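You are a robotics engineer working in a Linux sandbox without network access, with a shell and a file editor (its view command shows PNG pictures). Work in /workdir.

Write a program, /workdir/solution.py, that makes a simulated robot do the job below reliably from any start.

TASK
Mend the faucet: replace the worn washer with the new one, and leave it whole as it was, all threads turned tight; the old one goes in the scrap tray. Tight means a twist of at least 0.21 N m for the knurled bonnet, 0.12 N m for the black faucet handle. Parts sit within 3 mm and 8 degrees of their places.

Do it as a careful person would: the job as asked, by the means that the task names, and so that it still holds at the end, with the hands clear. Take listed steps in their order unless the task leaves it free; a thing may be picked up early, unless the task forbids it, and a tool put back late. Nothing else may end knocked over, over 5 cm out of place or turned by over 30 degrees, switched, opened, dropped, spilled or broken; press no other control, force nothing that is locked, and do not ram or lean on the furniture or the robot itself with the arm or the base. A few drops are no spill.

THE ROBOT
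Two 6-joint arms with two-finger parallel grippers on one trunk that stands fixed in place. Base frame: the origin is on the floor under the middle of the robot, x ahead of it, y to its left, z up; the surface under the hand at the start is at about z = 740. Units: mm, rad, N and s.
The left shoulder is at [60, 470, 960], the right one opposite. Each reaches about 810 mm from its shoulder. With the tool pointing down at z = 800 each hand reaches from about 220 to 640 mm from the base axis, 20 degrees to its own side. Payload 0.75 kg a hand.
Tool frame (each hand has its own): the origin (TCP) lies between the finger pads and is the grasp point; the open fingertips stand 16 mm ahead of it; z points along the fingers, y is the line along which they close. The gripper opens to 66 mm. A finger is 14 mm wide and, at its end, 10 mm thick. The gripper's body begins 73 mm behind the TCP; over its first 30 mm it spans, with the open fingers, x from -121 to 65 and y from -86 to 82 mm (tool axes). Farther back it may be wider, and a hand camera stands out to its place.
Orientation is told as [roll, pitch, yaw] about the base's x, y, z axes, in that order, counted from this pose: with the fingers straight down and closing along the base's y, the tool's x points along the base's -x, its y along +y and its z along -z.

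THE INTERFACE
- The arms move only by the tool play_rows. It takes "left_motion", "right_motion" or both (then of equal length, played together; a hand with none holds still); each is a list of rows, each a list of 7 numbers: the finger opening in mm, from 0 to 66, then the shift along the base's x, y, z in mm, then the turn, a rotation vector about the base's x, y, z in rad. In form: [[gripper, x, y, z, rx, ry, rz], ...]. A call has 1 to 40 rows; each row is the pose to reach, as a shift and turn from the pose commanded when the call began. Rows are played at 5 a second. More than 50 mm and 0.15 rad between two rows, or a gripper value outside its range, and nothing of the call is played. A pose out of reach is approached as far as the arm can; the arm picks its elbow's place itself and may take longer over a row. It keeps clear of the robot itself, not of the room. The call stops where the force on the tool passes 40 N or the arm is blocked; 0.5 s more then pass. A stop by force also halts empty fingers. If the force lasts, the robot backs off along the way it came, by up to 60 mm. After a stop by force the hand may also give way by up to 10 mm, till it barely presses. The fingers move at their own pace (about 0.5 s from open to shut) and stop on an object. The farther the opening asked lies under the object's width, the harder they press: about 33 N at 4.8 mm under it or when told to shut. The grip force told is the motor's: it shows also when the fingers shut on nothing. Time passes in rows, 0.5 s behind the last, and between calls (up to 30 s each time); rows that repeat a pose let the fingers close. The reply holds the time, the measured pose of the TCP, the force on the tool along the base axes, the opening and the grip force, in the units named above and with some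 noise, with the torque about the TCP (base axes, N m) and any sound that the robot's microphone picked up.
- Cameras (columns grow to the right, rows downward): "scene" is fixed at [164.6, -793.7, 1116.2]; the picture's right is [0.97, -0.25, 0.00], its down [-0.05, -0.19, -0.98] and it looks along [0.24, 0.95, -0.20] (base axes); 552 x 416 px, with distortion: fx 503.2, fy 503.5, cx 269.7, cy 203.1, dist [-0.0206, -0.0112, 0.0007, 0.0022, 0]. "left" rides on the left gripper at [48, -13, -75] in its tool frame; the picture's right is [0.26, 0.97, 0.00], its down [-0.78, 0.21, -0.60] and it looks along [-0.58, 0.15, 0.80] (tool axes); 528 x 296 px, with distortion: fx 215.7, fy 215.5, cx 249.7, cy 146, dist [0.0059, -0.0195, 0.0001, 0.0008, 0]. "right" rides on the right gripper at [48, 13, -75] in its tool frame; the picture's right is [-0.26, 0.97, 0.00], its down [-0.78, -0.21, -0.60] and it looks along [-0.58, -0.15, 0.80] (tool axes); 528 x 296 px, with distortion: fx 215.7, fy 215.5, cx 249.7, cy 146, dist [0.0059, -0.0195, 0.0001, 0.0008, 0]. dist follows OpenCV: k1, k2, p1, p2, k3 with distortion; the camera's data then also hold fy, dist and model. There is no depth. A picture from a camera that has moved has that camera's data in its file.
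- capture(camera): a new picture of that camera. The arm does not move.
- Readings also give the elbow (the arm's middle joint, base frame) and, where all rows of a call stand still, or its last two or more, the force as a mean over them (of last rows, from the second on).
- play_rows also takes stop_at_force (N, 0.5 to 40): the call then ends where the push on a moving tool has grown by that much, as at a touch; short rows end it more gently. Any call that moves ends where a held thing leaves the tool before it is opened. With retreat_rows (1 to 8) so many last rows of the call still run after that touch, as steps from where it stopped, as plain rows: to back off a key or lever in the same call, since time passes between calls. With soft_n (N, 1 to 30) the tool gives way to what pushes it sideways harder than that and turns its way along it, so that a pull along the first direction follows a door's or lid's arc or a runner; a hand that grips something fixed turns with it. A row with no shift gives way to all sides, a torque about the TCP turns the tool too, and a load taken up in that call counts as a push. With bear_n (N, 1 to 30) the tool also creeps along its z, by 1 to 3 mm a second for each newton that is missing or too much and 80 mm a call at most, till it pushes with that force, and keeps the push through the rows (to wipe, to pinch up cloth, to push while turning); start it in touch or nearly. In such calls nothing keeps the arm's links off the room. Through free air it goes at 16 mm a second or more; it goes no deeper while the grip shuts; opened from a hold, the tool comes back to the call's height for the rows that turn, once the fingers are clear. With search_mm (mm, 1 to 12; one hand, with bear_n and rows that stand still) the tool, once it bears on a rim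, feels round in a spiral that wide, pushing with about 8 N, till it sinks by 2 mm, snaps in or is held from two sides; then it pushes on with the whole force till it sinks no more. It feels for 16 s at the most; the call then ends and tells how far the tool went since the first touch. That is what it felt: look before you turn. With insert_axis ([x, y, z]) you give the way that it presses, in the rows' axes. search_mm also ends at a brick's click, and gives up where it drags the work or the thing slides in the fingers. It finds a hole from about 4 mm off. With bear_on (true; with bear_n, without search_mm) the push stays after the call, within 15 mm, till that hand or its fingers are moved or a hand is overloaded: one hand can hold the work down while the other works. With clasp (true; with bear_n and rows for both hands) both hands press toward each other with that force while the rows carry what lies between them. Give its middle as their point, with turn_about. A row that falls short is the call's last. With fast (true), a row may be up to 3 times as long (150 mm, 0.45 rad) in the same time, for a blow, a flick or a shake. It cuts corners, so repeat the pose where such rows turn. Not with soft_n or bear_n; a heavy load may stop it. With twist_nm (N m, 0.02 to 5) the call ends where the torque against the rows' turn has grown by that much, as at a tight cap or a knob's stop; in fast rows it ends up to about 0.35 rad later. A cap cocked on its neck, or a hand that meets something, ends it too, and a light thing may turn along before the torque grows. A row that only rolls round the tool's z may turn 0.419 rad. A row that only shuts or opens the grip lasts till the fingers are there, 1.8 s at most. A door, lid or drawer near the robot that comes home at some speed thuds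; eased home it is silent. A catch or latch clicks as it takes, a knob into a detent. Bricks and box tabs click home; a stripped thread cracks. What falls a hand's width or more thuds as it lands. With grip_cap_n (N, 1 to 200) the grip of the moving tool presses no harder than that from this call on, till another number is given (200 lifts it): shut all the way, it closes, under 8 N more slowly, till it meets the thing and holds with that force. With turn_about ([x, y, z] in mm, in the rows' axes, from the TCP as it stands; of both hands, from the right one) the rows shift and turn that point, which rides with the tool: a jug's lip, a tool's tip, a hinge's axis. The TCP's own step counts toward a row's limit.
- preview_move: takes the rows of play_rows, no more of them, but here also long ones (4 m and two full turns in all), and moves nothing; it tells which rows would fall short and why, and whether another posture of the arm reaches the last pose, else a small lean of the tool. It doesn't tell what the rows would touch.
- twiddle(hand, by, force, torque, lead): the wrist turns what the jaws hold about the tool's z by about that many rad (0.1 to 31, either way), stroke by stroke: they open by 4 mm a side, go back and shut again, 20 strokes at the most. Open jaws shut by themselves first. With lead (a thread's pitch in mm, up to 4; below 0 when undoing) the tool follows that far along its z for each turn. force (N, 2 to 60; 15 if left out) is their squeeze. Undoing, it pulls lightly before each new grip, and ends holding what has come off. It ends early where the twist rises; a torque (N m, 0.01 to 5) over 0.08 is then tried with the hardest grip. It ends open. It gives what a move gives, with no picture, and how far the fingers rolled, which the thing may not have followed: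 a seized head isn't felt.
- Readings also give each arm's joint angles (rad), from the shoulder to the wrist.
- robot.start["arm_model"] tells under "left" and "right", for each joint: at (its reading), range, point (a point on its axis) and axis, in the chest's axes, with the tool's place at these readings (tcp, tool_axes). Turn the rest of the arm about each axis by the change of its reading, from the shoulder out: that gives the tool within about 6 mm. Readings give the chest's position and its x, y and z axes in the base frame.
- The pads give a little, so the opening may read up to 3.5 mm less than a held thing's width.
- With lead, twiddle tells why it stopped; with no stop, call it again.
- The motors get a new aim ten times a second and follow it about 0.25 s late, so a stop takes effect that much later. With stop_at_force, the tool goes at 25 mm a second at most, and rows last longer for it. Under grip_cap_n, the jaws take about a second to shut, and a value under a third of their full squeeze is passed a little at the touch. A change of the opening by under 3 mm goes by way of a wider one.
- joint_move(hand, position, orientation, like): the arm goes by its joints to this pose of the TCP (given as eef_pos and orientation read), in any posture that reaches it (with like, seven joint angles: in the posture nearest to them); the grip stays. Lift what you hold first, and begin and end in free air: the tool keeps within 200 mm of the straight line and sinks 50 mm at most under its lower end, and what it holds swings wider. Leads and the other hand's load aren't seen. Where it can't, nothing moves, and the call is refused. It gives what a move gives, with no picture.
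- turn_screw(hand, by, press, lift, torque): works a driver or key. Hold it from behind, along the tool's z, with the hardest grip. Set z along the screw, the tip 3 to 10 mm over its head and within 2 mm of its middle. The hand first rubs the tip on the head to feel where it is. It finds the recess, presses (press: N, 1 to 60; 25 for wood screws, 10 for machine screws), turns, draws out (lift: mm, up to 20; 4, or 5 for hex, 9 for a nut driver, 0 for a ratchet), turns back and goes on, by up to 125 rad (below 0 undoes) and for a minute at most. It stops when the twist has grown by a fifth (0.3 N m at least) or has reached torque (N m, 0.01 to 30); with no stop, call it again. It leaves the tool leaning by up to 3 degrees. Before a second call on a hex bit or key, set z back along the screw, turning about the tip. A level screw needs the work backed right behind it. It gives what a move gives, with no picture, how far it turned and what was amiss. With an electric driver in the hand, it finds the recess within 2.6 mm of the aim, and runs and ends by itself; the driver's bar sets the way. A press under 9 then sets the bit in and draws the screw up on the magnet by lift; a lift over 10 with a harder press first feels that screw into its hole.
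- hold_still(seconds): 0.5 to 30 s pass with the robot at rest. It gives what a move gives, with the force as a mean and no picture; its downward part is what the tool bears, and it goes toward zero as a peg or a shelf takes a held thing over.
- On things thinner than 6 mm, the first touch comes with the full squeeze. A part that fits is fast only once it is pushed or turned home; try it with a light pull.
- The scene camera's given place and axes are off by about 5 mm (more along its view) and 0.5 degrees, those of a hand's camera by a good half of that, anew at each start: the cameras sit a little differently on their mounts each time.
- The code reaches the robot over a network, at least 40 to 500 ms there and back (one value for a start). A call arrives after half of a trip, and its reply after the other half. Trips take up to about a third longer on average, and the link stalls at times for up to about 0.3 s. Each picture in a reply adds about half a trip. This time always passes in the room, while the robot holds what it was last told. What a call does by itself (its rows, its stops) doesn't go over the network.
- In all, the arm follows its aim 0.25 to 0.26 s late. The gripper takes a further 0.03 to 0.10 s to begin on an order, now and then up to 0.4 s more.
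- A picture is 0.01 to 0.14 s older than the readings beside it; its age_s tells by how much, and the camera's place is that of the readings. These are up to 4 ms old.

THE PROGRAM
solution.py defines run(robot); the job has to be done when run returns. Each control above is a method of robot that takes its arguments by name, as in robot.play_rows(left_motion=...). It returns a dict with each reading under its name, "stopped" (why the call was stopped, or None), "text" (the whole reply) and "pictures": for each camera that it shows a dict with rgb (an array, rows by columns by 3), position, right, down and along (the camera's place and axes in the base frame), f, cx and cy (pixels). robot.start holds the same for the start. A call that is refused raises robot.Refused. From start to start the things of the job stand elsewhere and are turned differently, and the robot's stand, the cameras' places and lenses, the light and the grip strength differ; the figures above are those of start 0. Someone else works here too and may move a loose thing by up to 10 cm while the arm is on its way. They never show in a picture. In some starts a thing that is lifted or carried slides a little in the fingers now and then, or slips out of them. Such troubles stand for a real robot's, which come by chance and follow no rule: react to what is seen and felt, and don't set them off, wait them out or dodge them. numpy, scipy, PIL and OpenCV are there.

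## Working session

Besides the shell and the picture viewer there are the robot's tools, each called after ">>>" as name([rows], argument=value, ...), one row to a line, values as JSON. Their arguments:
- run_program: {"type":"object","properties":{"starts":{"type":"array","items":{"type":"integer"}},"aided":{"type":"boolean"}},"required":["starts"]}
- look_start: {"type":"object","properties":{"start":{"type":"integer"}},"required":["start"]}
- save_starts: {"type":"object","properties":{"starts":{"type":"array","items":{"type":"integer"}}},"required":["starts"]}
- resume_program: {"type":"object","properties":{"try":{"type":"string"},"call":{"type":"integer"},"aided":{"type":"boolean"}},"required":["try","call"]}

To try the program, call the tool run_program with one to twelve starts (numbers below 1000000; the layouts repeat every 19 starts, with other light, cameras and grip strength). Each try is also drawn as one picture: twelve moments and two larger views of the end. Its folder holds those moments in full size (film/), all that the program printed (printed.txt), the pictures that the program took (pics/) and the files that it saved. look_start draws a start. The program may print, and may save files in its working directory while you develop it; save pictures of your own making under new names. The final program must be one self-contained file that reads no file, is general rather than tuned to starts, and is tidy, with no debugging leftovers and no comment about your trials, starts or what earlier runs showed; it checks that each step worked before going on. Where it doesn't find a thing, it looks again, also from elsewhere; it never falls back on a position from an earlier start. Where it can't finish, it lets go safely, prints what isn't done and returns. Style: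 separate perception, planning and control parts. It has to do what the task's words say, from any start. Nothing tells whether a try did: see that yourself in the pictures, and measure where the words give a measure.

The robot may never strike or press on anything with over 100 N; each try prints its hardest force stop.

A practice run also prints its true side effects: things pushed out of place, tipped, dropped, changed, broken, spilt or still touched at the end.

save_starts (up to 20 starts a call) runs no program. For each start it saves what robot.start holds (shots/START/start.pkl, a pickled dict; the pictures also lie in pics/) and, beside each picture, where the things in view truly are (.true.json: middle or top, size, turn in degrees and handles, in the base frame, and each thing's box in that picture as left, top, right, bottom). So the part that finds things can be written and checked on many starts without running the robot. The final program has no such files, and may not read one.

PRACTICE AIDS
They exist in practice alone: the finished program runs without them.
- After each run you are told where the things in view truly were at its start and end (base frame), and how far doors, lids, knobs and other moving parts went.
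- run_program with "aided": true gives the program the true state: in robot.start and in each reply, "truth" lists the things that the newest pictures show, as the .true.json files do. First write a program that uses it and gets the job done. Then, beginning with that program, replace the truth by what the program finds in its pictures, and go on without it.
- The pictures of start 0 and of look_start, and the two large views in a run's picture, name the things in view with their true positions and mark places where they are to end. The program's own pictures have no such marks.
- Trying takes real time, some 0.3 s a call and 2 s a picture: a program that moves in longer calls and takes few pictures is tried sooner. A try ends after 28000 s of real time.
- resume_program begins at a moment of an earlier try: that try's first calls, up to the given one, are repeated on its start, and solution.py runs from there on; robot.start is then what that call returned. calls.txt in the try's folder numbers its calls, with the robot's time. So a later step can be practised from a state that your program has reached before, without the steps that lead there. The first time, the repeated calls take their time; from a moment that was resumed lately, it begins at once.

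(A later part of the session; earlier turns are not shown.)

```bash
cd /workdir && cat src/50_control* src/60_planning*
```

```text
# =====================================================================================
# Control
# =====================================================================================

WIDE_OPEN = 66.0
ROW_MM, ROW_RAD, MOST_ROWS = 48.0, 0.14, 40  # the limits of play_rows
MISS_WEIGHTS = np.array([1, 1, 0.4, 50, 50, 10])  # what counts in a pose: the place across, and the tilt


class DeadBands:
    """Where each joint sticks: it rests within band of its command plus centre. Both are learnt as it moves."""

    SCATTER = 0.002  # how far a joint that slips ends from where it was expected

    def __init__(self):
        self.centre = np.array([0.0, 0.013, 0.007, 0.0, 0.0, 0.0])
        self.band = np.array([0.003, 0.013, 0.008, 0.003, 0.004, 0.002])
        self.doubt = np.array([np.diag([0.002 + 0.2 * band, 0.0005 + 0.15 * band]) ** 2 for band in self.band])

    def command(self, angles, ways=0):
        """The command that drags the joints to angles in these directions; with none, it leaves them at ease there."""
        return angles - self.centre + ways * self.band

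    def learn(self, goal, reached, ways, travel):
        for k in np.flatnonzero(ways):
            doubt = self.doubt[k] + np.diag([0.0005 + 0.004 * travel, 0.0003]) ** 2
            miss, weights = np.clip(reached[k] - goal[k], -0.012, 0.012), np.array([1.0, -ways[k]])
            gain = doubt @ weights / (weights @ doubt @ weights + self.SCATTER ** 2)
            self.centre[k] += gain[0] * miss
            self.band[k] = np.clip(self.band[k] + gain[1] * miss, 0.001, 0.04)
            self.doubt[k] = doubt - np.outer(gain, weights @ doubt)


class Hand:
    """One arm with its gripper and camera. Poses given to it and by it are true ones, not readings."""

    def __init__(self, robot, side):
        self.robot, self.side = robot, side
        start = robot.start
        chest = Pose(start["chest position"], np.array(start["chest axes"]).T)
        self.arm = Arm(start["arm_model"][side], chest, picture_pose(start["pictures"][side]))
        self.bands = DeadBands()
        self.read(start)
        self.grip = WIDE_OPEN
        self.part = self.load = None  # the part that it carries, and that part's body
        self.anchor()

    def read(self, reply):
        roll, pitch, yaw = reply[f"{self.side}_orientation"]
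        self.read_pose = Pose(reply[f"{self.side}_eef_pos"], turn(yaw * Z) @ turn(pitch * Y) @ turn(roll * X) @ TOOL_DOWN)
        told = np.array(reply[f"{self.side}_joint angles"])[Arm.JOINTS]
        solved = self.arm.solve(self.read_pose, told)
        self.angles = told if solved is None else solved
        self.opening = reply[f"{self.side}_gripper_width"]
        self.squeeze = reply[f"{self.side}_finger_force"]
        self.reply = reply

    @property
    def pose(self):
        return self.arm.true_pose(self.angles)

    @property
    def has_lost_load(self):
        return self.load is not None and self.opening < 10

    def anchor(self):
        """Command the pose that the tool has, so that it is known what later rows count from."""
        self.aim = self.arm.chain(self.bands.command(self.angles))[0]
        axes = self.aim.R @ TOOL_DOWN
        orientation = [np.arctan2(axes[2, 1], axes[2, 2]), -np.arcsin(axes[2, 0]), np.arctan2(axes[1, 0], axes[0, 0])]
        self.read(self.robot.joint_move(hand=self.side, position=self.aim.p.tolist(),
                                        orientation=[float(angle) for angle in orientation],
                                        like=np.insert(self.angles, 2, 0).tolist()))

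    def look(self, bodies):
        picture = self.robot.capture(camera=self.side)["pictures"][self.side]
        return Shot(picture, bodies + [self.load] * bool(self.load), self.arm, self.angles, self.opening)

    def send(self, steps, **options):
        """Play rows of steps from the present aim; False if that was stopped."""
        rows = [[self.grip, *np.asarray(step, float).tolist()] for step in steps]
        self.read(self.robot.play_rows(**{f"{self.side}_motion": rows}, **options))
        self.aim = self.aim.nudged(np.asarray(steps[-1], float))
        return not self.reply["stopped"] and "out of reach" not in self.reply["text"]

    def play(self, commands):
        """Send the joints through these commands, a row for each or more."""
        aims, last = [], self.aim
        for command in commands:
            step = last.step_to(self.arm.chain(command)[0])
            count = int(max(length(step[:3]) / ROW_MM, length(step[3:]) / ROW_RAD)) + 1
            aims += [last.nudged(step * (k + 1) / count) for k in range(count)]
            last = aims[-1]
        while aims:
            steps = [self.aim.step_to(aim) for aim in aims[:MOST_ROWS]]
            count = next((k for k, step in enumerate(steps) if length(step[3:]) > 2.5), MOST_ROWS)
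            stopped, aims = not self.send(steps[:count]), aims[count:]
            if stopped:
                self.anchor()
            if self.has_lost_load:
                raise Trouble(f"the {self.part.name} has slipped out of the fingers")
            if stopped:
                raise Trouble(f"the {self.side} hand has been stopped on its way")

    def follow(self, path, free=True, ease=True):
        """Drag the joints along a path of angles, then leave them at ease. Only free moves teach the bands."""
        before, reached, ways, commands = self.angles, self.angles, np.zeros(6), []
        for angles in path:
            moving = np.abs(angles - reached) > 0.00025
            ways, reached = np.where(moving, np.sign(angles - reached), ways), np.where(moving, angles, reached)
            commands.append(self.bands.command(angles, ways))
        self.play(commands + [commands[-1]] * 2 + [self.bands.command(path[-1])] * ease)
        if free:
            self.bands.learn(path[-1], self.angles, ways, np.abs(path[-1] - before)[1:3].max())

    def angles_for(self, pose):
        angles = self.arm.angles_for(self.arm.within_reach(pose, pose.p, 3), self.angles)
        if angles is None:
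            raise Trouble(f"the {self.side} hand does not reach {pose.p.round()}")
        return angles

    def glide(self, pose, pace=12.0, **options):
        """Go to a pose on a straight line, by pace mm a row."""
        start, step = self.pose, self.pose.step_to(pose)
        count = int(max(length(step[:3]), 200 * length(step[3:])) / pace) + 1
        self.follow([self.angles_for(start.nudged(step * (k + 1) / count)) for k in range(count)], **options)

    def miss(self, pose):
        return length(MISS_WEIGHTS * self.pose.step_to(pose))

    def correct(self, pose):
        """Step toward a nearby pose with those joints only whose move gains more than its scatter loses."""
        tool, rates = self.arm.chain(self.angles + self.arm.errors[:6])
        miss, rates = MISS_WEIGHTS * tool.step_to(pose), MISS_WEIGHTS[:, None] * rates
        options = []
        for choice in range(1, 64):
            chosen = rates * (choice >> np.arange(6) & 1)
            change = np.linalg.pinv(chosen) @ miss
            options.append((length(miss - rates @ change) ** 2 + length(0.7 * DeadBands.SCATTER * chosen) ** 2, change))
        self.follow([self.angles + min(options, key=score_of)[1]])

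    def settle(self, pose, tolerance=0.8, tries=10):
        """Go to a nearby pose in free air, and correct until the tool is within tolerance of it."""
        bands = deepcopy(self.bands)
        for attempt in range(tries):
            miss = self.miss(pose)
            if miss < tolerance * (1 + attempt / tries):
                break
            if miss > 5 and attempt > 3:
                self.bands = bands  # a hindered move teaches nothing true
                self.relax()
                raise Trouble(f"something is in the {self.side} hand's way")
            if miss < 6:
                self.correct(pose)
            else:
                self.glide(pose)

    def relax(self):
        self.follow([self.angles], free=False)

    def sink(self, goal, push=7.0):
        """Go down over a pose step by step, till it is reached or the tool lags by push; how far above it that is."""
        left = aim = self.pose.p[2] - goal.p[2]
        while left > 1.0 and left - aim < push - 1:
            aim = max(min(aim, left) - np.clip(left, 2, 4), left - push)
            self.glide(goal.shifted(aim * Z), free=False)
            left = self.pose.p[2] - goal.p[2]
        if left - aim > 2:
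            self.relax()
        return left

    def jiggle(self, pose, size=3.0):
        """Sweep to and fro across a pose, first along the arm and then sideways."""
        along = self.arm.inward(pose.p)
        shifts = [size * np.sin(phase) * way for way in (along, np.cross(Z, along)) for phase in np.linspace(0, 2 * np.pi, 15)]
        self.follow([self.angles_for(pose.shifted(shift)) for shift in shifts], free=False)

    def set_grip(self, opening):
        self.grip = float(np.clip(opening, 0, WIDE_OPEN))
        self.send([np.zeros(6)] * 2)

    def let_go(self, opening):
        self.part = self.load = None
        self.set_grip(opening)

    def roll(self, by, pace=0.4, **options):
        """Turn the tool about its own axis, anticlockwise as seen from behind it; False if that was stopped."""
        count = int(abs(by) / pace) + 1
        return self.send([np.r_[0, 0, 0, -by * (k + 1) / count * self.aim.R[:, 2]] for k in range(count)], **options)

    @property
    def yaw(self):
        return Pose(R=self.pose.R @ TOOL_DOWN).yaw

    @property
    def wound(self):
        """How far the last joint is turned from its middle, anticlockwise as seen from behind the tool."""
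        return -self.angles[5] * np.sign(self.arm.axes[5] @ self.arm.tool.R[:, 2])

    @property
    def twist(self):
        return float(np.array(self.reply[f"{self.side}_torque"]) @ self.read_pose.R[:, 2])


# =====================================================================================
# Planning
# =====================================================================================

PICK_SLACK, STEM_SLACK = 24.0, 14.0  # how much wider than a part the fingers open on the table, and on the faucet


def gripper_boxes(opening):
    """Boxes round the gripper in the tool's frame, as pairs of a low and a high corner."""
    half = opening / 2
    finger = np.array([[(-7, half, -20), (8, half + 10, 16)], [(-13, half, -50), (30, half + 20, -20)],
                       [(-15, half, -73), (38, half + 50, -50)]])
    body = [[(-40, -86, -105), (40, 86, -73)],  # the fingers' rail
            [(30, -32, -102), (66, 32, -66)],  # the camera
            [(-125, -28, -142), (-30, 28, -75)],  # the bracket
            [(-45, -45, -150), (45, 45, -105)], [(-50, -50, -260), (50, 50, -150)]]  # the wrist
    return np.concatenate([finger, np.sort(finger * [1, -1, 1], axis=1), body])


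class Room:
    """What stands in the hands' way: the table, the faucet, the loose things, the leaflet, and the robot's beam."""

    def __init__(self, faucet):
        self.faucet, self.things = faucet, {}

    def bodies(self, without=()):
        return [self.faucet] + [body for kind, body in self.things.items() if kind not in without]

    def on_stem(self, height):
        """The place on the stem's axis at this height over the table."""
        return self.faucet.pose.out(height * Z)

    def hides(self, eye, place, without=()):
        return any(solid.hides(body.pose.into(eye), body.pose.into([place]))[0]
                   for body in self.bodies(without) for solid in body.solids)

    def gauge(self, opening, load=None, without=(), low=False):
        """A function that tells how near the gripper and its load come to anything; if low, they may touch the table."""
        points = np.concatenate([body.surface for body in self.bodies(without)])
        boxes = gripper_boxes(opening)
        if load:
            boxes = np.concatenate([boxes, [[load.surface.min(0), load.surface.max(0)]]])
        corners = np.array([(x, y, z) for pair in boxes for x in pair[:, 0] for y in pair[:, 1] for z in pair[:, 2]])
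        above_fingers = corners[:, 2] < -60
        middles, halves = boxes.mean(1)[:, None], np.diff(boxes, axis=1) / 2

        def clearance(pose):
            places = pose.out(corners)
            ahead, aside, up = self.faucet.pose.into(places).T
            trunk = np.maximum(places[:, 0] - TRUNK_FRONT, places[:, 2] - TRUNK_TOP)
            leaflet = np.maximum(LEAFLET_NEAREST + 0.33 * up - 0.12 * np.abs(aside) - ahead, up - LEAFLET_HEIGHT)
            gap = min(trunk.min(), leaflet.min(), (up[above_fingers] if low else up).min())
            if gap < 0:
                return gap
            beyond = np.maximum(np.abs(pose.into(points) - middles) - halves, 0)
            return min(gap, np.sqrt((beyond ** 2).sum(-1).min()))

        return clearance


def swing(start, goal, pace=0.05):
    """The joint angles, row by row, of a move that turns all joints evenly."""
    count = int(np.abs((goal - start) * [1, 1, 1, 0.6, 0.6, 0.45]).max() / pace) + 1
    return [start + (goal - start) * (k + 1) / count for k in range(count)]


def route(arm, start, goal, clearance, margin):
    """A path of joint angles from start to goal that keeps margin from everything, as far as its ends do."""
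    ends = [arm.true_pose(start), arm.true_pose(goal)]
    gaps = [min(margin, clearance(end)) - 1.5 for end in ends]

    def clear(a, b):
        return all(clearance(pose) >= min(gap + 0.2 * length(pose.p - end.p) for gap, end in zip(gaps, ends)) or
                   clearance(pose) >= margin for pose in map(arm.true_pose, swing(a, b, 0.015)))

    def stopovers(end, seed):
        shifts = [up * Z + back * way for up in (0, 40, 90, 160, 240) for back in (0, 60, 130)
                  for way in (arm.inward(end.p), unit(end.R[:, 0] * [1, 1, 0]))]
        found = (arm.angles_for(end.shifted(shift), seed) for shift in np.unique(np.round(shifts), axis=0))
        return [angles for angles in found if angles is not None and clear(seed, angles)]

    if clear(start, goal):
        return swing(start, goal)
    firsts, seconds = stopovers(ends[0], start), stopovers(ends[1], goal)
    ways = [(start, first, second, goal) for first in firsts for second in seconds]
    for way in sorted(ways, key=lambda way: np.abs(np.diff(way, axis=0)[:, :3]).sum()):
        if clear(way[1], way[2]):
            return swing(way[0], way[1]) + swing(way[1], way[2]) + swing(way[2], way[3])
    if margin > 8:
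        return route(arm, start, goal, clearance, 0.7 * margin)
    raise Trouble("there is no free way for the hand")


def viewpoint(arm, target, distance, yaw, lean=0.0, roll=0.0, raised=0.15):
    """The tool's pose at which its camera has target at this distance, raised so far above the picture's middle."""
    axes = tool_pose((0, 0, 0), yaw, lean).R @ turn(roll * X)
    sight = arm.mount.out(distance * unit(np.array([0, -raised, 1])))
    return Pose(target - axes @ sight, axes)


def views(arm, room, kind, target, distance, clearance, leans=(0, -0.2, 0.2, 0.4, 0.6, 0.8)):
    """Poses, the best first and each from another side, from which a hand's camera sees a thing at target."""
    sides = []
    for factor, lean, side in product((1, 1.3, 1.7), leans, (0, 0.6, -0.6, 1.2, -1.2)):
        pose = viewpoint(arm, target, factor * distance, arm.bearing(target) + side, lean, raised=0.3)
        if side not in sides and arm.angles_for(pose) is not None and clearance(pose) > 25:
            if not room.hides((pose @ arm.mount).p, target + 25 * Z, without=[kind]):
                sides.append(side)
                yield pose


YAWS = np.array([0, 1, -1, 2, -2, 3, -3, 4, -4, 5, -5, 6, -6]) * 0.4  # turns of the tool from the arm's bearing
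LEANS = np.arange(-5, 8) * 0.1  # those at which the tool can grip something on the table
AWKWARD = 0.6  # the cost of a grasp beyond which a part is better brought to another place first
FALLEN = 0.5  # a part that is tilted by more does not stand on its foot
ON_ITS_SIDE = (np.pi / 2, 1.8, 1.9, 2.0)  # tilts from which a part that is let go comes to lie


def grasp_pose(part, body, yaw, lean):
    """Where the tool grips a part on the table, with the fingertips no lower than the part."""
    tool = tool_pose(body.pose.p, yaw, lean)
    deepest = (body.pose.p[2] - body.bottom - 6 * abs(np.sin(lean))) / np.cos(lean) - FINGERTIP
    return tool.shifted(min(part.foot - part.grip, deepest) * tool.R[:, 2])


def hover_pose(part, grasp):
    """The pose behind a grasp from which the part is in plain sight, with the fingers clear over it."""
    return grasp.shifted(-max(40, part.height - part.grip + FINGERTIP + 20) * grasp.R[:, 2])


def holding_pose(load, place, yaw, tilt=0.0):
    """The tool's pose at which its load has its origin at place, and is upright but for this tilt."""
    axes = tool_pose(place, yaw).R
    axis = axes @ load.pose.R[:, 2]
    axes = turn(unit(np.cross(axis, Z)) * (np.arccos(np.clip(axis[2], -1, 1)) - tilt)) @ axes
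    return Pose(place - axes @ load.pose.p, axes)


def setting_pose(load, place, yaw, tilt):
    """The tool's pose at which its load touches the table at place."""
    pose = holding_pose(load, place, yaw, tilt)
    points = pose.out(load.surface)
    return pose.shifted(place - np.r_[points[:, :2].mean(0), points[:, 2].min()])


def setting_tilts(part):
    """The tilts at which a part may be let go, the best first: one that cannot be stood up is laid on its side."""
    return (0, part.steady / 2, part.steady) + ON_ITS_SIDE


def is_deep(load):
    """Whether the fingers hold a part by more than its upper edge."""
    return load.pose.p[2] < FINGERTIP + 2


def cheapest(arm, options, clearance, least=6.0):
    """Of (cost, poses, choice) options that the arm can take, the (cost, choice) that is best; nearness costs too."""
    best = (np.inf, None)
    for cost, poses, choice in sorted(options, key=score_of):
        if cost >= best[0]:
            break
        if all(arm.stretch(pose) < -4 and clearance(pose) > least for pose in poses):
            cost += 0.02 * max(0, 22 - min(map(clearance, poses)))
            if cost < best[0] and all(arm.angles_for(pose) is not None for pose in poses):
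                best = (cost, choice)
    return best


def plan_grasp(arm, room, part, body):
    """The cost of the best grasp of a part, and its yaw and lean: the fingers point to its foot as nearly as can be."""
    bearing, axis, options = arm.bearing(body.pose.p), body.pose.R[:, 2], []
    sides = YAWS if abs(axis[2]) > 0.5 else wrap(heading(axis) - bearing + np.r_[YAWS[:3], YAWS[:3] + np.pi])
    for side, lean in product(sides, LEANS):
        grasp = grasp_pose(part, body, bearing + side, lean)
        askew = np.arccos(np.clip(-axis @ grasp.R[:, 2], -1, 1)) - max(0, body.pose.tilt - LEANS[-1])
        options.append((askew + 0.05 * abs(side), (grasp, hover_pose(part, grasp)), (bearing + side, lean)))
    return cheapest(arm, options, room.gauge(part.width + PICK_SLACK, without=[part], low=True))


def plan_setting(arm, room, part, load, place, tilts):
    """The yaw with which the tool best sets its load down at a place, and which of these tilts the load then has."""
    options = []
    for side, tilt in product(YAWS, tilts):
        choice = (arm.bearing(place) + side, tilt)
        pose = setting_pose(load, place, *choice)
        poses = (pose.shifted(-12 * Z), pose.shifted(50 * Z), hover_pose(part, pose))
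        if tilt in ON_ITS_SIDE:  # it has to lie so that it can be gripped for standing it up
            lying = pose @ load.pose
            grasp = tool_pose(lying.p + 3 * Z, heading(-lying.R[:, 2]), LEANS[-1])
            poses += (grasp, hover_pose(part, grasp))
        options.append((10 * tilt + 0.05 * abs(side), poses, choice))
    return cheapest(arm, options, room.gauge(part.width + PICK_SLACK, without=[part], low=True))[1]


def gate_pose(arm, room, pose, load):
    """The pose over this one at which fingers and load clear the stem's top, and amply so if the arm reaches."""
    lowest = pose.out(load.surface)[:, 2].min() if load else pose.p[2] - FINGERTIP
    gates = [pose.shifted((room.on_stem(STEM_TOP + gap)[2] - lowest) * Z) for gap in ((18, 14, 10, 8) if load else (5,))]
    gate = next((gate for gate in gates if arm.stretch(gate) < -10), gates[-1])
    return arm.within_reach(gate, room.on_stem(STEM_TOP))


def beside(arm, gate):
    """The pose from which a gate is entered, and to which it is left: a little higher, and nearer to the shoulder."""
    return gate.shifted(55 * arm.inward(gate.p) + 14 * Z)


def plan_insertion(arm, room, part, load):
    """The yaw with which the tool best slips its load over the stem."""
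    options = []
    for side in YAWS:
        yaw = arm.bearing(room.faucet.pose.p) + side
        pose = holding_pose(load, room.on_stem(STEM_TOP + part.foot), yaw)
        gate = gate_pose(arm, room, pose, load)
        options.append((0.05 * abs(side) + 0.01 * max(0, arm.stretch(pose) + 28), (gate, beside(arm, gate)), yaw))
    return cheapest(arm, options, room.gauge(part.width + STEM_SLACK))[1]


def plan_drop(arm, room, load):
    """The tool's pose at which its load is low in the tray, as near to the tray's middle as can be."""
    tray, options = room.things[TRAY].pose, []
    for x, y, height, side, lean in product((0, 14, -14, 28, -28), (0, 16, -16), (14, 26), YAWS, (0, 0.2, -0.2, 0.4, -0.4, 0.6, 0.8)):
        place = tray.out((x, y, height + 8 * abs(lean)))
        pose = tool_pose(place, arm.bearing(place) + side, lean)
        pose = pose.shifted(-pose.R @ load.pose.p)
        cost = 0.015 * np.hypot(x, y) + 0.03 * height + 0.5 * abs(lean) + 0.05 * abs(side)
        options.append((cost, (pose, pose.shifted(50 * Z)), pose))
    return cheapest(arm, options, room.gauge(WORN_WASHER.width + STEM_SLACK, low=True))[1]


def parking_places(arm, taker, room, part, load=None):
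    """Places, well apart, where an arm can set a part down for the taker; first the roomiest at which it stands."""
    faucet = room.faucet.pose
    places = faucet.out([(x, y, 0) for x in range(-175, 1, 10) for y in range(-250, 251, 10)])
    gaps = np.full(len(places), 90.0)
    for kind, body in [(None, room.faucet), *room.things.items()]:
        gap = np.linalg.norm(places[:, None, :2] - body.surface[::3, :2], axis=2).min(1)
        gaps = np.minimum(gaps, gap + (15 if kind in (TRAY, BONNET) else 0))
    reach, takers_reach = (np.linalg.norm((places - each.shoulder)[:, :2], axis=1) for each in (arm, taker))
    for_handing_over = (np.abs(places[:, 1]) < 90) | (reach > 550)
    costs = 0.1 * np.linalg.norm(places - faucet.p, axis=1) + 0.5 * np.maximum(takers_reach - 550, 0) - gaps
    costs += 40 * for_handing_over if arm is taker else np.maximum(reach - 550, 0)
    fit = (gaps > 50) & (reach < 590) & (takers_reach < 660) & (places[:, 0] > TRUNK_FRONT + 80)
    load = load or Body(part.solids, Pose((part.grip - part.foot) * Z, TOOL_DOWN), held=True)
    tried, offered = [], []
    for place in places[fit][np.argsort(costs[fit])]:
        if all(length(place - other) > 18 for other in tried):
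            tried.append(place)
    for tilt, place in product(setting_tilts(part), tried):
        if all(length(place - other) > 40 for other in offered) and plan_setting(arm, room, part, load, place, [tilt]):
            if plan_grasp(taker, room, part, Body(part.solids, Pose(place + part.foot * Z)))[0] < AWKWARD:
                offered.append(place)
                yield place
```

```bash
cd /workdir && cat src/70_skills*
```

```text
# =====================================================================================
# Skills
# =====================================================================================

# Views for calibrating a hand: the side from which it looks, its lean and roll, and the least distance.
CALIBRATION_VIEWS = [(0, -0.2, 0, 330), (0, 0, 0, 220), (-0.9, 0.6, 0.2, 170), (-1.6, 0, 0, 200), (-2.3, -0.2, 0, 200),
                     (0, 0.8, -0.3, 170), (0, 0, 0.4, 200), (0.9, 0.3, 0, 180), (1.6, 0, 0, 200), (0, 0.1, 0, 160)]
# Places in the faucet's frame over which the table is searched.
SURVEY_PLACES = [(-60, -130, 0), (-60, 130, 0), (-140, 0, 0), (40, 170, 0), (40, -170, 0), (-170, 180, 0), (-170, -180, 0),
                 (-50, 280, 0), (-50, -260, 0)]
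LEAST_TURN = 4 * np.pi  # a thread that is tight sooner than this has jammed
WOUND = 2.75  # a stroke turns the last joint from this far on one side to as far on the other


class Bench:
    """The two hands at the faucet, and what they can do there."""

    def __init__(self, robot):
        self.robot = robot
        self.hands = [Hand(robot, side) for side in ("left", "right")]
        self.room = self.main = self.active = None
        self.calibrated = []
        self.mounted = []  # the parts that are on the stem
        self.doubtful_places = []  # where setting a part down has not worked
        self.turned = 0.0  # how far the part that was put on last has been screwed down

    # ---- Getting about ----

    def other(self, hand):
        return self.hands[hand is self.hands[0]]

    def travel(self, hand, pose, margin=20.0, without=()):
        goal = hand.arm.angles_for(pose)
        if goal is None:
            raise Trouble(f"the {hand.side} hand does not reach {pose.p.round()}")
        hand.follow(route(hand.arm, hand.angles, goal, self.room.gauge(hand.opening, hand.load, without), margin))

    def park(self, hand):
        self.travel(hand, tool_pose(hand.arm.shoulder * [1, 0.8, 1] + (190, 0, 120)), 30)

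    def use(self, hand):
        """Make this the hand that works, with the other one out of its way."""
        if hand is not self.active:
            self.park(self.other(hand))
            self.active = hand
        if hand not in self.calibrated:
            self.calibrate(hand)

    def shots(self, hand, kind, target, distance, count, **options):
        """Shots of a place, each from another side."""
        clearance = self.room.gauge(hand.opening, hand.load)
        for pose in islice(views(hand.arm, self.room, kind, target, distance, clearance, **options), count):
            self.use(hand)
            self.travel(hand, pose, 25)
            yield hand.look(self.room.bodies(without=[kind]))

    def back_off(self):
        """Get the active hand clear after a trouble, and see where a part that it has lost has gone."""
        hand = self.active
        if hand is None:
            return
        lost = hand.part if hand.has_lost_load else None
        if lost or not hand.load:
            hand.let_go(max(hand.grip, (lost.width if lost else hand.opening) + STEM_SLACK))
        ahead, aside, up = self.room.faucet.pose.into(hand.pose.p)
        if lost:
            self.room.things[lost] = Body(lost.solids, upright(self.room.faucet.pose.out((ahead, aside, lost.foot))))
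        if hand is self.main and np.hypot(ahead, aside) < 35:
            self.leave_stem()
            if lost and self.is_on_stem(lost):
                self.note_mounted(lost)
        elif up < 70:
            hand.glide(hand.pose.shifted((70 - up) * Z), free=False)

    def finish(self):
        """Let go of anything that is held, by feel if no place is seen to be free, and take the hand away."""
        hand = self.active
        if hand is None:
            return
        with suppress(Trouble):
            self.lay_aside(hand)
        if hand.load and not hand.has_lost_load:
            for place in self.likely_places(hand.part, hand)[:1]:
                self.set_down(hand, place, by_feel=True)
        self.park(hand)

    # ---- Getting to know the place ----

    def find_faucet(self):
        """Find the faucet, and make the hand that reaches over it the main one."""
        scenes = (Shot(self.robot.capture(camera="scene")["pictures"]["scene"], []) for _ in range(2))
        faucet = next(filter(None, map(spot_faucet, chain(scenes, (hand.look([]) for hand in self.hands)))), None)
        if faucet is None:
            raise Trouble("the faucet is not to be seen")
        self.room, self.calibrated, self.mounted = Room(faucet), [], []
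        self.main = min(self.hands, key=lambda hand: length(hand.arm.shoulder - faucet.pose.p))
        self.use(self.main)

        def stretch(hand):
            return hand.arm.stretch(tool_pose(self.room.on_stem(STEM_TOP + HANDLE.grip), 0))

        if stretch(self.main) > -3:
            self.use(self.other(self.main))
            self.main = min(self.hands, key=stretch)
        self.room.faucet = Body(STAND, self.room.faucet.pose)
        for part in (WORN_WASHER, BONNET, HANDLE):
            self.note_mounted(part)

    def calibrate(self, hand):
        """Learn the errors of a hand's readings, and the faucet's pose, from views of the faucet."""
        arm, room = hand.arm, self.room
        faucet = Body(room.faucet.solids, room.faucet.pose, (12, 12, 2, 0, 0, 0.02) if self.calibrated else (20, 20, 5, 0, 0, 0.1))
        arm.errors, fit = np.zeros(12), Fit([arm, faucet])
        if not self.calibrated:
            room.faucet = faucet
        hand.set_grip(WIDE_OPEN)
        for side, lean, roll, least in CALIBRATION_VIEWS:
            margin, target = 30 if len(fit.shots) < 4 else 18, faucet.pose.out((20, 0, 100))
            clearance = room.gauge(WIDE_OPEN)
            poses = (viewpoint(arm, target, distance, arm.bearing(target) + side, lean + more, roll)
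                     for more in (0, 0.3, 0.6) for distance in range(least, 380, 15))
            pose = next((pose for pose in poses if clearance(pose) > margin and arm.angles_for(pose) is not None), None)
            if pose:
                self.travel(hand, pose, margin)
                shot = hand.look([faucet, *room.things.values()])
                if not fit.shots:
                    hand.set_grip(18)
                    narrow = hand.look([])
                    hand.set_grip(WIDE_OPEN)
                    place_camera(shot, narrow)
                    fit.add(narrow, narrow.fingers)
                fit.add(shot, shot.fingers)
                fit.add(shot, faucet, brightness)
        fit.refine(fit.shots, (3, 2, 2))
        if len(fit.shots) < 4 or fit.support(faucet) < 0.5:
            raise Trouble(f"the {hand.side} hand's pictures do not fit the faucet")
        if self.calibrated:
            self.reconcile(arm, faucet.pose.p)
        self.calibrated.append(hand)

    def reconcile(self, arm, seen):
        """Find the offsets of both first joints, which neither hand sees alone: both must have the faucet at one place."""
        first, known = self.calibrated[0].arm, self.room.faucet.pose.p
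        rates = np.c_[np.cross(first.axes[0], known - first.points[0]), np.cross(seen - arm.points[0], arm.axes[0])]
        offsets = np.linalg.solve(rates[:2], (seen - known)[:2])
        first.errors[0] += offsets[0]
        arm.errors[0] += offsets[1]
        for body in self.room.bodies():
            body.move(first.swivel(offsets[0]))

    def note_mounted(self, part):
        self.mounted.append(part)
        self.turned = 0.0
        self.room.things[part] = Body(part.solids, self.room.faucet.pose @ part.seated)

    def note(self, shots, kind, middle, radius, axis=Z):
        """Seek a thing in some shots, and keep its place if it is there."""
        if body := spot(shots, kind, self.room.faucet.pose, middle, radius, axis):
            self.room.things[kind] = body
        return body

    def look_closely(self, hand, kind):
        """Seek a thing round its last place; one that has fallen over is looked at from three sides."""
        last, shots, body = self.room.things[kind].pose, [], None
        for shot in self.shots(hand, kind, last.p, 260 if kind is TRAY else 190, 3):
            shots.append(shot)
            body = self.note(shots, kind, last.p, 130, last.R[:, 2])
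            if body and max(last.tilt, body.pose.tilt) < FALLEN:
                break
        return body is not None

    def find(self, kind):
        """Find a thing on the table: where it was last seen, or else anywhere round the faucet."""
        faucet, last = self.room.faucet.pose, self.room.things.get(kind)
        hands = [self.active] + [self.other(self.active)] * (not self.active.load)
        if last and self.look_closely(self.active, kind):
            return
        places = list(faucet.out(SURVEY_PLACES))
        if last:
            places.sort(key=lambda place: length(place - last.pose.p))
        for hand, place in product(hands, places):
            for shot in self.shots(hand, kind, place, 340, 1):
                if self.note([shot], kind, place, 200) and self.look_closely(hand, kind):
                    return
        self.room.things.pop(kind, None)
        raise Trouble(f"the {kind.name} is not to be found")

    def likely_places(self, part, taker):
        """Places where the active hand might set a part down for the taker; those that have failed come last."""
        places = islice(parking_places(self.active.arm, taker.arm, self.room, part, self.active.load), 6)
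        return sorted(places, key=lambda place: sum(length(place - other) < 20 for other in self.doubtful_places))

    def free_place(self, part, taker):
        """The first of the likely places that is seen to be bare."""
        for place in self.likely_places(part, taker):
            shots = self.shots(self.active, None, place, 240, 1)
            if any(is_bare(shot, self.room.faucet.pose, place, 35, 0.3 if self.active.load else 0.7) for shot in shots):
                return place
        raise Trouble(f"there is no free place for the {part.name}")

    # ---- Handling parts on the table ----

    def take(self, hand, part):
        """Count a part that the fingers have shut on as their load."""
        pose = hand.pose.inverse() @ self.room.things.pop(part).pose
        pose = Pose(pose.p * [1, 0, 1], turn(np.arctan2(pose.R[0, 2], pose.R[2, 2]) * Y))
        hand.part, hand.load = part, Body(part.solids, pose, held=True)

    def check_load(self, hand):
        """See how its load sits in a hand now; gives the shot."""
        shot = hand.look(self.room.bodies())
        shot.bodies.remove(hand.load)
        hand.load = spot_held(shot, hand.part, hand.load.pose) or hand.load
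        shot.bodies.append(hand.load)
        return shot

    def hover(self, hand, part):
        """Bring a hand over a part on the table, following it if it has moved; gives the grasp."""
        for _ in range(4):
            body = self.room.things[part]
            choice = plan_grasp(hand.arm, self.room, part, body)[1]
            if choice is None:
                raise Trouble(f"the {part.name} is out of the {hand.side} hand's reach")
            self.travel(hand, hover_pose(part, grasp_pose(part, body, *choice)))
            if body.pose.tilt > FALLEN:  # how it lies is better known from the three sides than from here
                return grasp_pose(part, body, *choice)
            seen = self.note([hand.look(self.room.bodies(without=[part]))], part, body.pose.p, 45)
            if not seen or seen.pose.tilt > FALLEN:
                break
            if length(seen.pose.p - body.pose.p) < 8:
                return grasp_pose(part, seen, *choice)
        raise Trouble(f"the {part.name} is not as it was seen")

    def pick(self, hand, part):
        """Pick a part up from the table; if it slides nearly out of the fingers, set it back."""
        self.use(hand)
        hand.set_grip(part.width + PICK_SLACK)
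        grasp = self.hover(hand, part)
        body, table = self.room.things[part], self.room.faucet.pose.p[2]
        hand.settle(grasp.shifted(-8 * grasp.R[:, 2]), 1.2)
        hand.sink(grasp.shifted((table - body.bottom) * Z))  # down to whatever the part stands on
        hand.set_grip(0)
        if abs(hand.opening - part.width) > 4:
            raise Trouble(f"the fingers have missed the {part.name}")
        self.take(hand, part)
        hand.glide(hand.pose.shifted(40 * Z), 8)
        self.check_load(hand)
        if not is_deep(hand.load):
            self.set_down(hand, np.r_[body.pose.p[:2], table])

    def set_down(self, hand, place, by_feel=False):
        """Set the part in a hand down on the table, as upright as can be."""
        part = hand.part
        self.doubtful_places.append(place)
        choice = plan_setting(hand.arm, self.room, part, hand.load, place, setting_tilts(part))
        if choice is None:
            raise Trouble(f"the {part.name} cannot be set down there")
        self.travel(hand, setting_pose(hand.load, place, *choice).shifted(40 * Z))
        if not (is_bare(self.check_load(hand), self.room.faucet.pose, place, 30, 0) or by_feel):
            raise Trouble(f"the place for the {part.name} is no longer free")
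        pose = setting_pose(hand.load, place, *choice)
        hand.settle(pose.shifted((30 if by_feel else 10) * Z), 1.5)
        if hand.sink(pose.shifted(-10 * Z)) > 16 and not by_feel:
            raise Trouble(f"the {part.name} does not get down to the table")
        self.room.things[part] = Body(part.solids, hand.pose @ hand.load.pose)
        self.doubtful_places.pop()
        hand.let_go(part.width + PICK_SLACK)
        hand.glide(hover_pose(part, hand.pose))

    def lay_aside(self, taker):
        """Set what the active hand holds, if anything, down on the table."""
        if self.active.load:
            self.set_down(self.active, self.free_place(self.active.part, taker))

    def picker(self, part):
        """The main hand, unless the other one reaches a part much better and can bring it nearer."""
        hands = self.main, self.other(self.main)
        costs = [plan_grasp(hand.arm, self.room, part, self.room.things[part])[0] for hand in hands]
        places = parking_places(hands[1].arm, hands[0].arm, self.room, part)
        return hands[bool(costs[0] > max(AWKWARD, costs[1]) and list(islice(places, 1)))]

    def fetch(self, part):
        """Get a part from the table into the main hand, ready for the stem; till then, set it down and grip it anew."""
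        main = self.main
        for _ in range(6):
            self.lay_aside(main)
            self.use(main)
            self.find(part)
            self.pick(self.picker(part), part)
            if main.load and main.load.pose.tilt > np.pi - 0.7 and plan_insertion(main.arm, self.room, part, main.load):
                return
        raise Trouble(f"the {part.name} does not get into the fingers as it should")

    def drop_in_tray(self):
        """Lay the worn washer, which the active hand holds, in the tray."""
        hand = self.active
        for _ in range(4):
            pose = plan_drop(hand.arm, self.room, hand.load)
            if pose is None:
                raise Trouble("the tray is out of reach")
            self.travel(hand, pose.shifted(50 * Z))
            if is_over_tray(self.check_load(hand), self.room.faucet.pose, pose.out(hand.load.pose.p) - 8 * Z):
                hand.glide(pose.shifted(12 * Z))
                hand.sink(pose)
                hand.let_go(WORN_WASHER.width + STEM_SLACK)
                return hand.glide(pose.shifted(50 * Z))
            self.find(TRAY)
        raise Trouble("the tray does not stay where it is seen")

    def is_scrapped(self):
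        """Whether the worn washer is seen in the tray."""
        place = self.room.things[TRAY].pose.p
        return any(self.note([shot], TRAY, place, 130) and holds_scrap(shot, self.room.things[TRAY].pose)
                   for shot in self.shots(self.active, TRAY, place, 230, 2))

    # ---- Handling parts on the faucet; all by the main hand ----

    def enter(self, pose):
        """Bring the hand in over the stem from the side, above a pose."""
        hand = self.main
        gate = gate_pose(hand.arm, self.room, pose, hand.load)
        hand.settle(beside(hand.arm, gate), 2)
        hand.glide(gate)

    def rise(self):
        """Draw the hand up till it is clear of the stem, or its load is seen to slide out of it."""
        hand, start = self.main, self.main.pose
        for _ in range(5):
            gate = gate_pose(hand.arm, self.room, start, hand.load)
            if hand.pose.p[2] > gate.p[2] - 2:
                break
            hand.glide(gate.shifted(Z), 6, free=gate.p[2] - hand.pose.p[2] < 8)
            if hand.load:
                self.check_load(hand)
                if not is_deep(hand.load):
                    break

    def leave_stem(self):
        """Draw the hand up and away from the stem; an empty one first unwinds its last joint."""
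        hand = self.main
        if not hand.load:
            hand.roll(-hand.wound)
        self.rise()
        hand.glide(beside(hand.arm, hand.pose))

    def grip_on_stem(self, part, foot, wound):
        """Wind the open hand's last joint, centre it on the stem, and shut it; whether the part is in it."""
        hand, place = self.main, self.room.on_stem(foot + part.grip)
        if abs(wound - hand.wound) > 0.2:
            hand.settle(tool_pose(place, hand.yaw), 3)
            hand.roll(wound - hand.wound)
        hand.settle(tool_pose(place, hand.yaw))
        hand.set_grip(0)
        return abs(hand.opening - part.width) < 3

    def reach_to_stem(self, part):
        """Bring the open fingers to a part on the stem."""
        hand, place = self.main, self.room.on_stem(max(part.seat + part.grip, STEM_TOP + 20))
        self.use(hand)
        hand.set_grip(part.width + STEM_SLACK + 6)
        pose = tool_pose(place, hand.arm.bearing(place))
        self.travel(hand, beside(hand.arm, pose))
        self.enter(pose)

    def is_on_stem(self, part):
        """Feel for a part on the stem."""
        self.reach_to_stem(part)
        felt = self.grip_on_stem(part, part.seat + 1, 0)
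        self.main.set_grip(part.width + STEM_SLACK)
        self.leave_stem()
        return felt

    def comes_free(self):
        """Try what the fingers hold with a light pull."""
        hand, before = self.main, self.main.pose
        for pull, least in ((8, 1.0), (14, 6.0)):
            hand.glide(before.shifted(pull * Z), 4, free=False)
            if hand.pose.p[2] - before.p[2] < least:
                hand.relax()
                return False
        return True

    def take_off(self, part):
        """Unscrew a part if it has a thread, and lift it off the stem."""
        hand = self.main
        self.reach_to_stem(part)
        for stroke in range(9):
            foot = part.seat + min(part.thread, 0.3 * stroke * part.thread) + (0 if part.thread else (0, 1.5, -1.5)[stroke % 3])
            if self.grip_on_stem(part, foot, -WOUND if part.thread else 0):
                if part.thread:
                    hand.roll(2 * WOUND, 0.3)
                if self.comes_free():
                    self.room.things[part] = Body(part.solids, upright(hand.pose.p + (part.foot - part.grip) * Z))
                    self.mounted.remove(part)
                    self.take(hand, part)
                    self.rise()
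                    if is_deep(hand.load):
                        return self.leave_stem()
                    self.slip_over(hand.yaw)
            hand.set_grip(part.width + STEM_SLACK)
        raise Trouble(f"the {part.name} does not come off")

    def over_stem(self, yaw, foot, offset=(0, 0, 0)):
        """The pose at which the main hand holds its load on the stem's axis, with the foot at this height."""
        hand = self.main
        pose = holding_pose(hand.load, self.room.on_stem(foot + hand.part.foot) + offset, yaw)
        return hand.arm.within_reach(pose, self.room.on_stem(foot))

    def put_on(self):
        """Bring the part in the main hand to the stem, and slip it over."""
        hand, part = self.main, self.main.part
        yaw = plan_insertion(hand.arm, self.room, part, hand.load)
        if yaw is None:
            raise Trouble(f"the {part.name} does not reach the stem as it is held")
        self.travel(hand, beside(hand.arm, gate_pose(hand.arm, self.room, self.over_stem(yaw, part.seat), hand.load)))
        self.check_load(hand)
        self.enter(self.over_stem(yaw, part.seat))
        self.slip_over(yaw)

    def slip_over(self, yaw):
        """Feel the part in the main hand down over the stem, to its seat or its thread, and let go of it."""
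        hand, part = self.main, self.main.part
        start, rest = STEM_TOP - part.hollow + 4, part.seat + part.thread

        def sink(offset):
            return rest - 3 + hand.sink(self.over_stem(yaw, rest - 3, offset), 5)

        for offset in chain([(0, 0, 0)] * 2, 1.5 * circle(1.5, 1.2), 3 * circle(3, 1.7)):
            hand.glide(self.over_stem(yaw, start, offset), 6, free=False)
            self.check_load(hand)
            hand.settle(self.over_stem(yaw, start, offset), 0.6)
            height = sink(offset)
            for _ in range(3):
                if rest + 4 < height < STEM_TOP - 3:
                    hand.jiggle(self.over_stem(yaw, height - 5, offset))
                    height = sink(offset)
            if height < rest + 4:
                hand.let_go(part.width + STEM_SLACK)
                return self.note_mounted(part)
        raise Trouble(f"the {part.name} does not go onto the stem")

    def turn_in(self, part, by, pace, twist):
        """One stroke clockwise, bearing down lightly; whether the twist has ended it."""
        hand, tight = self.main, False
        if self.grip_on_stem(part, part.seat + part.thread / 2, WOUND):
            hand.glide(hand.pose.shifted(-3 * Z), free=False, ease=False)
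            wound = hand.wound
            tight = not hand.roll(-by, pace, twist_nm=twist) and "torque" in str(hand.reply["stopped"])
            self.turned += wound - hand.wound
        hand.anchor()
        hand.set_grip(part.width + STEM_SLACK)
        return tight

    def tighten(self, part):
        """Screw a part down till it seats, then slowly on to its torque; False if it does not get there, or jams early."""
        shares = chain((1.0, 0.85), repeat(0.75))  # a grip that slips is asked for less, but well over what counts as tight
        for _ in range(9):
            if self.turn_in(part, 2 * WOUND, 0.14, 0.08) and self.turn_in(part, 1.15, 0.03, next(shares) * part.twist):
                return self.turned > LEAST_TURN
        return False

    def is_seated(self, part):
        target = self.room.faucet.pose.out((-20, 0, part.seat))
        for shot in self.shots(self.main, part, target, 160, 3, leans=(0.7, 0.5, 0.3)):
            height = height_over_seat(shot, part, self.room.faucet.pose)
            if height is not None and abs(height) < 2.5:
                return True
        return False
```

```bash
cd /workdir && cat src/80_job*; cat dev.py x6.py; cat t38.py
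```

```text
# =====================================================================================
# The job
# =====================================================================================
# Each step goes on from what is already done, so that it can be tried again after a trouble.

ATTEMPTS = 6


def remove(bench, part):
    """Take a part off the faucet, and stand it on the table."""
    if part in bench.mounted:
        bench.use(bench.main)
        place = bench.free_place(part, bench.main)
        bench.take_off(part)
        bench.set_down(bench.main, place)
    bench.lay_aside(bench.main)


def scrap(bench, washer):
    """Get the worn washer into the tray, from the stem or from wherever it has fallen."""
    if washer in bench.mounted:
        bench.find(TRAY)
        bench.take_off(washer)
    elif not bench.active.load:
        if bench.is_scrapped():
            return
        bench.fetch(washer)
    bench.drop_in_tray()
    if not bench.is_scrapped():
        raise Trouble(f"the {washer.name} is not seen in the tray")


def install(bench, part):
    """Put a part on the faucet and, if it has a thread, turn it tight; take it off again if it does not sit right."""
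    if part in bench.mounted:
        bench.reach_to_stem(part)
    else:
        bench.fetch(part)
        bench.put_on()
    tight = not part.thread or bench.tighten(part)
    bench.leave_stem()
    if not (tight and bench.is_seated(part)):
        if bench.is_on_stem(part):
            bench.take_off(part)
        else:
            bench.mounted.remove(part)
        raise Trouble(f"the {part.name} does not sit right")


STEPS = [
    ("finding the faucet", Bench.find_faucet),
    ("finding the scrap tray", Bench.find, TRAY),
    ("finding the new washer", Bench.find, NEW_WASHER),
    ("taking the handle off", remove, HANDLE),
    ("taking the bonnet off", remove, BONNET),
    ("putting the worn washer in the tray", scrap, WORN_WASHER),
    ("putting the new washer in", install, NEW_WASHER),
    ("screwing the bonnet on tight", install, BONNET),
    ("screwing the handle on tight", install, HANDLE),
]


def persist(bench, step, *things):
    """Try a step till it has worked; whether it has."""
    troubles = (Trouble, bench.robot.Refused, np.linalg.LinAlgError)
    for _ in range(ATTEMPTS):
        try:
            step(bench, *things)
            return True
        except troubles as trouble:
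            print(f"Trouble: {trouble}.")
            with suppress(*troubles):
                bench.back_off()
    return False


def run(robot):
    bench, steps = Bench(robot), list(STEPS)
    while steps and persist(bench, *steps[0][1:]):
        steps.pop(0)
    persist(bench, Bench.finish)
    print("Not done: " + "; ".join(step[0] for step in steps) + "." if steps else "The faucet is mended.")
import pickle, time, os, sys, traceback
np.set_printoptions(linewidth=200,suppress=True,precision=2)
class Log:
    def __init__(s,robot,base=0):
        s.r=robot; s.log=[]; s.start=robot.start; s.Refused=robot.Refused; s.n=base; s.truth={}; s.add('start',{},robot.start)
    def add(s,name,kw,rep):
        d={k:v for k,v in rep.items() if k!='pictures'}
        d['pictures']={c:dict(p) for c,p in rep.get('pictures',{}).items()}
        tr=rep.get('truth') or []
        for t in (tr['things'] if isinstance(tr,dict) else tr): s.truth[t['name']]=t
        d['n']=s.n
        s.log.append((name,kw,d))
    def __getattr__(s,name):
        def f(**kw):
            s.n+=1
            rep=getattr(s.r,name)(**kw); s.add(name,kw,rep)
            if name not in('play_rows','capture','joint_move') or rep.get('stopped'): print('--',s.n,name,{k:v for k,v in kw.items() if 'motion' not in k},'stopped=',rep.get('stopped'),'|',said(rep))
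            elif said(rep) and name=='play_rows': print('--',s.n,said(rep))
            return rep
        return f
    def save(s): pickle.dump(s.log,open('log.pkl','wb'))
def said(rep):
    return ' / '.join(l for l in rep.get('text','').split('\n') if l.strip() and not l.startswith(('left_','right_','chest','time_s','left joints','right joints')))[:600]
class Pk(pickle.Pickler):
    def persistent_id(s,o):
        if isinstance(o,Log): return 'robot'
        if isinstance(o,Kind): return 'cls:'+next(k for k,v in globals().items() if v is o)
        if isinstance(o,type) and globals().get(o.__name__) is o and o.__module__==Pose.__module__: return 'cls:'+o.__name__
class Un(pickle.Unpickler):
    robot=None
    def persistent_load(s,p): return s.robot if p=='robot' else globals()[p[4:]]
def dumps(o,name):
    import copyreg
    class P(Pk):
        def reducer_override(s,o):
            if not isinstance(o,(type,Log)) and type(o).__module__==Pose.__module__ and hasattr(o,'__dict__') and type(o).__name__ in globals():
                return copyreg._reconstructor,(type(o),object,None),o.__dict__
            return NotImplemented
    P(open(name,'wb')).dump(o)
def loads(name,robot=None):
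    u=Un(open(name,'rb')); u.robot=robot; return u.load()
def state(h,label=''):
    P=h.pose; r=h.reply; s=h.side
    print(label,'#',h.robot.n,'p',P.p,'tilt',np.degrees(P.R[:2,2]),'yaw %.0f'%np.degrees(Pose(R=P.R@TOOL_DOWN).yaw),'w',h.opening,h.squeeze,'F',r[s+'_wrist_force'],r[s+'_torque'],'c',h.bands.centre*1e3,'b',h.bands.band*1e3)
import builtins
def print(*a,**k):
    with open('dev.txt','a') as f: builtins.print(*a,file=f)
def oops(): print(traceback.format_exc()); builtins.print(traceback.format_exc().splitlines()[-1])
def ck(b,name):
    n=b.robot.n; print('CK',name,n)
    dumps(b,'ck_%s.pkl'%name.replace(' ','_'))
DEPTH=[0]
def brief(v):
    if isinstance(v,Kind): return v.name
    if isinstance(v,Hand): return v.side
    if isinstance(v,Body): return ('held' if v.held else 'body')+brief(v.pose)
    if isinstance(v,Pose): return '<%s t%s>'%(v.p.round(1),np.degrees(v.R[:2,2]).round(1))
    if isinstance(v,(float,np.floating)): return '%.2f'%v
    if isinstance(v,(tuple,list)): return '('+','.join(map(brief,v))+')'
    if isinstance(v,(Shot,Arm,Room,Bench)): return ''
    return str(v)
ROBOT=[None]
def traced(f,extra=None,enter=True):
    def g(*a,**k):
        if isinstance(a[0],Bench): ROBOT[0]=a[0].robot
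        n=lambda:getattr(ROBOT[0],'n',0)
        head='%s(%s)'%(f.__name__,' '.join(filter(None,map(brief,a))))
        if enter: print(' '*DEPTH[0]+'#%d'%n(),head)
        DEPTH[0]+=1
        try: v=f(*a,**k)
        except Trouble as e: print(' '*DEPTH[0]+'#%d !!'%n(),f.__name__,e); raise
        finally: DEPTH[0]-=1
        x=extra(v,*a) if extra else ''
        if not enter or v is not None or x: print(' '*DEPTH[0]+'#%d'%n(),head if not enter else ' '+f.__name__,'->',brief(v),x)
        return v
    return g
def hs(h): return 'at%s w%.1f f%.0f F%s'%(brief(h.pose),h.opening,h.squeeze,h.reply[h.side+'_wrist_force'])
LAST={}
_search=search
def search(*a):
    v=_search(*a); LAST['s']=v[0][0] if v else 0; return v
_support=Fit.support
def _sup(s,b):
    LAST['u']=_support(s,b); return LAST['u']
Fit.support=_sup
for n in 'find_faucet find free_place pick set_down fetch drop_in_tray take_off put_on tighten is_seated leave_stem is_scrapped'.split(): setattr(Bench,n,traced(getattr(Bench,n)))
Bench.calibrate=traced(Bench.calibrate,lambda v,b,h:'%s %s %s sup %.2f'%(b.room.faucet.pose.p,np.degrees(h.arm.errors[:6]),h.arm.errors[6:9],LAST['u']))
Bench.grip_on_stem=traced(Bench.grip_on_stem,lambda v,b,*a:hs(b.main),False)
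Bench.comes_free=traced(Bench.comes_free,lambda v,b,*a:hs(b.main),False)
Hand.sink=traced(Hand.sink,lambda v,h,*a:hs(h),False)
Hand.jiggle=traced(Hand.jiggle,lambda v,h,*a:hs(h),False)
_settle=Hand.settle
def settle(h,pose,*a):
    M=[]; om=h.miss
    def miss(p): M.append(om(p)); return M[-1]
    h.miss=miss
    try: _settle(h,pose,*a)
    finally:
        del h.miss
        if len(M)>5: print(' '*DEPTH[0]+'#%d settle'%h.robot.n,np.array(M).round(1),'stretch %.0f'%h.arm.stretch(pose))
Hand.settle=settle
Bench.reconcile=traced(Bench.reconcile,lambda v,b,*a:str(b.room.faucet.pose.p),False)
is_over_tray=traced(is_over_tray,None,False)
_roll=Hand.roll
def roll(h,by,pace=.4,**o):
    w=h.wound; z=h.pose.p[2]; v=_roll(h,by,pace,**o)
    if h.grip==0: print(' '*DEPTH[0]+'#%d roll %.2f went %.2f dz %.1f twist %.2f'%(h.robot.n,by,h.wound-w,h.pose.p[2]-z,h.twist),h.reply['stopped'] or '')
    else: LAST['free']=h.twist
    return v
Hand.roll=roll
spot=traced(spot,lambda v,*a:'score %.2f'%LAST['s'],False)
spot_held=traced(spot_held,lambda v,*a:'sup %.2f'%LAST['u'],False)
height_over_seat=traced(height_over_seat,lambda v,*a:'sup %.2f'%LAST['u'],False)
is_bare=traced(is_bare,None,False); Bench.slip_over=traced(Bench.slip_over); _gp=grasp_pose; plan_drop=traced(plan_drop,None,False); plan_insertion=traced(plan_insertion,None,False)
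_run=run; _persist=persist; BENCH=[None]
def persist(b,step,*things):
    BENCH[0]=b; v=_persist(b,step,*things); ck(b,step.__name__+''.join('_'+t.name for t in things)); return v
for n in 'back_off is_on_stem lay_aside'.split(): setattr(Bench,n,traced(getattr(Bench,n)))
_hp=hover_pose
def hover_pose(part,g):
    if sys._getframe(1).f_code.co_name=='hover': print(' '*DEPTH[0]+'#%d grasp lean %.2f'%(ROBOT[0].n,np.pi-g.tilt))
    return _hp(part,g)
def run(robot):
    r=Log(robot)
    try: _run(r)
    except Exception: oops()
    r.save(); ck(BENCH[0],'end')
    builtins.print(' | '.join(l.strip() for l in open('dev.txt') if l.startswith(('Trouble','Not done','The faucet')))[:500])
from ds import *
import sys
# detector statistics: true detections and false ones
kinds={'b':BONNET,'n':NEW_WASHER,'h':HANDLE,'w':WORN_WASHER}; ks=[kinds[c] for c in sys.argv[1]]
LAST={}
import lib
res={k:dict(hit=0,miss=[],false=[],neg=0,err=[]) for k in ks}
for s,F,B in cases((R14+R16)[int(sys.argv[2])::2],20):
  for k in ks:
    if s.squeeze>20 and s.i%3: continue
    r=res[k]; there=on_table(k,B)
    s.bodies=[F,s.fingers]+[v for kk,v in B.items() if kk is not k or not there]
    cam=s.camera; d=cam.R@np.array([0,-.2,1]); mid=cam.p+d*min(300,(cam.p[2]-F.pose.p[2])/max(.3,-d[2])); D=length(cam.p-mid)
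    T=B[k].pose.p if there else None
    vis=there and s.visible(B[k].pose.out(k.patch))[1].mean()>.9 and length(cam.p-T)<400
    if vis:
        b=spot(s,k,F.pose,T+(7,-9,0),60)
        if b is None or length((b.pose.p-T)[:2])>25: r['miss'].append((s.run[2]+s.run[9:],s.i,int(length(cam.p-T))))
        else:
            r['hit']+=1
            if length(cam.p-T)<215: r['err'].append(b.pose.p[2]-T[2])
    elif s.i%4==0 and D>200:
        r['neg']+=1; b=spot(s,k,F.pose,mid,200)
        if b is not None and (T is None or length((b.pose.p-T)[:2])>25): r['false'].append((s.run[2]+s.run[9:],s.i,F.pose.into(b.pose.p).round().astype(int).tolist()))
for k,r in res.items(): print(k.name,'hit',r['hit'],'miss',r['miss'],'| neg',r['neg'],'false',r['false'],'dz',np.percentile(r['err'],[0,5,50,95,100]))
```

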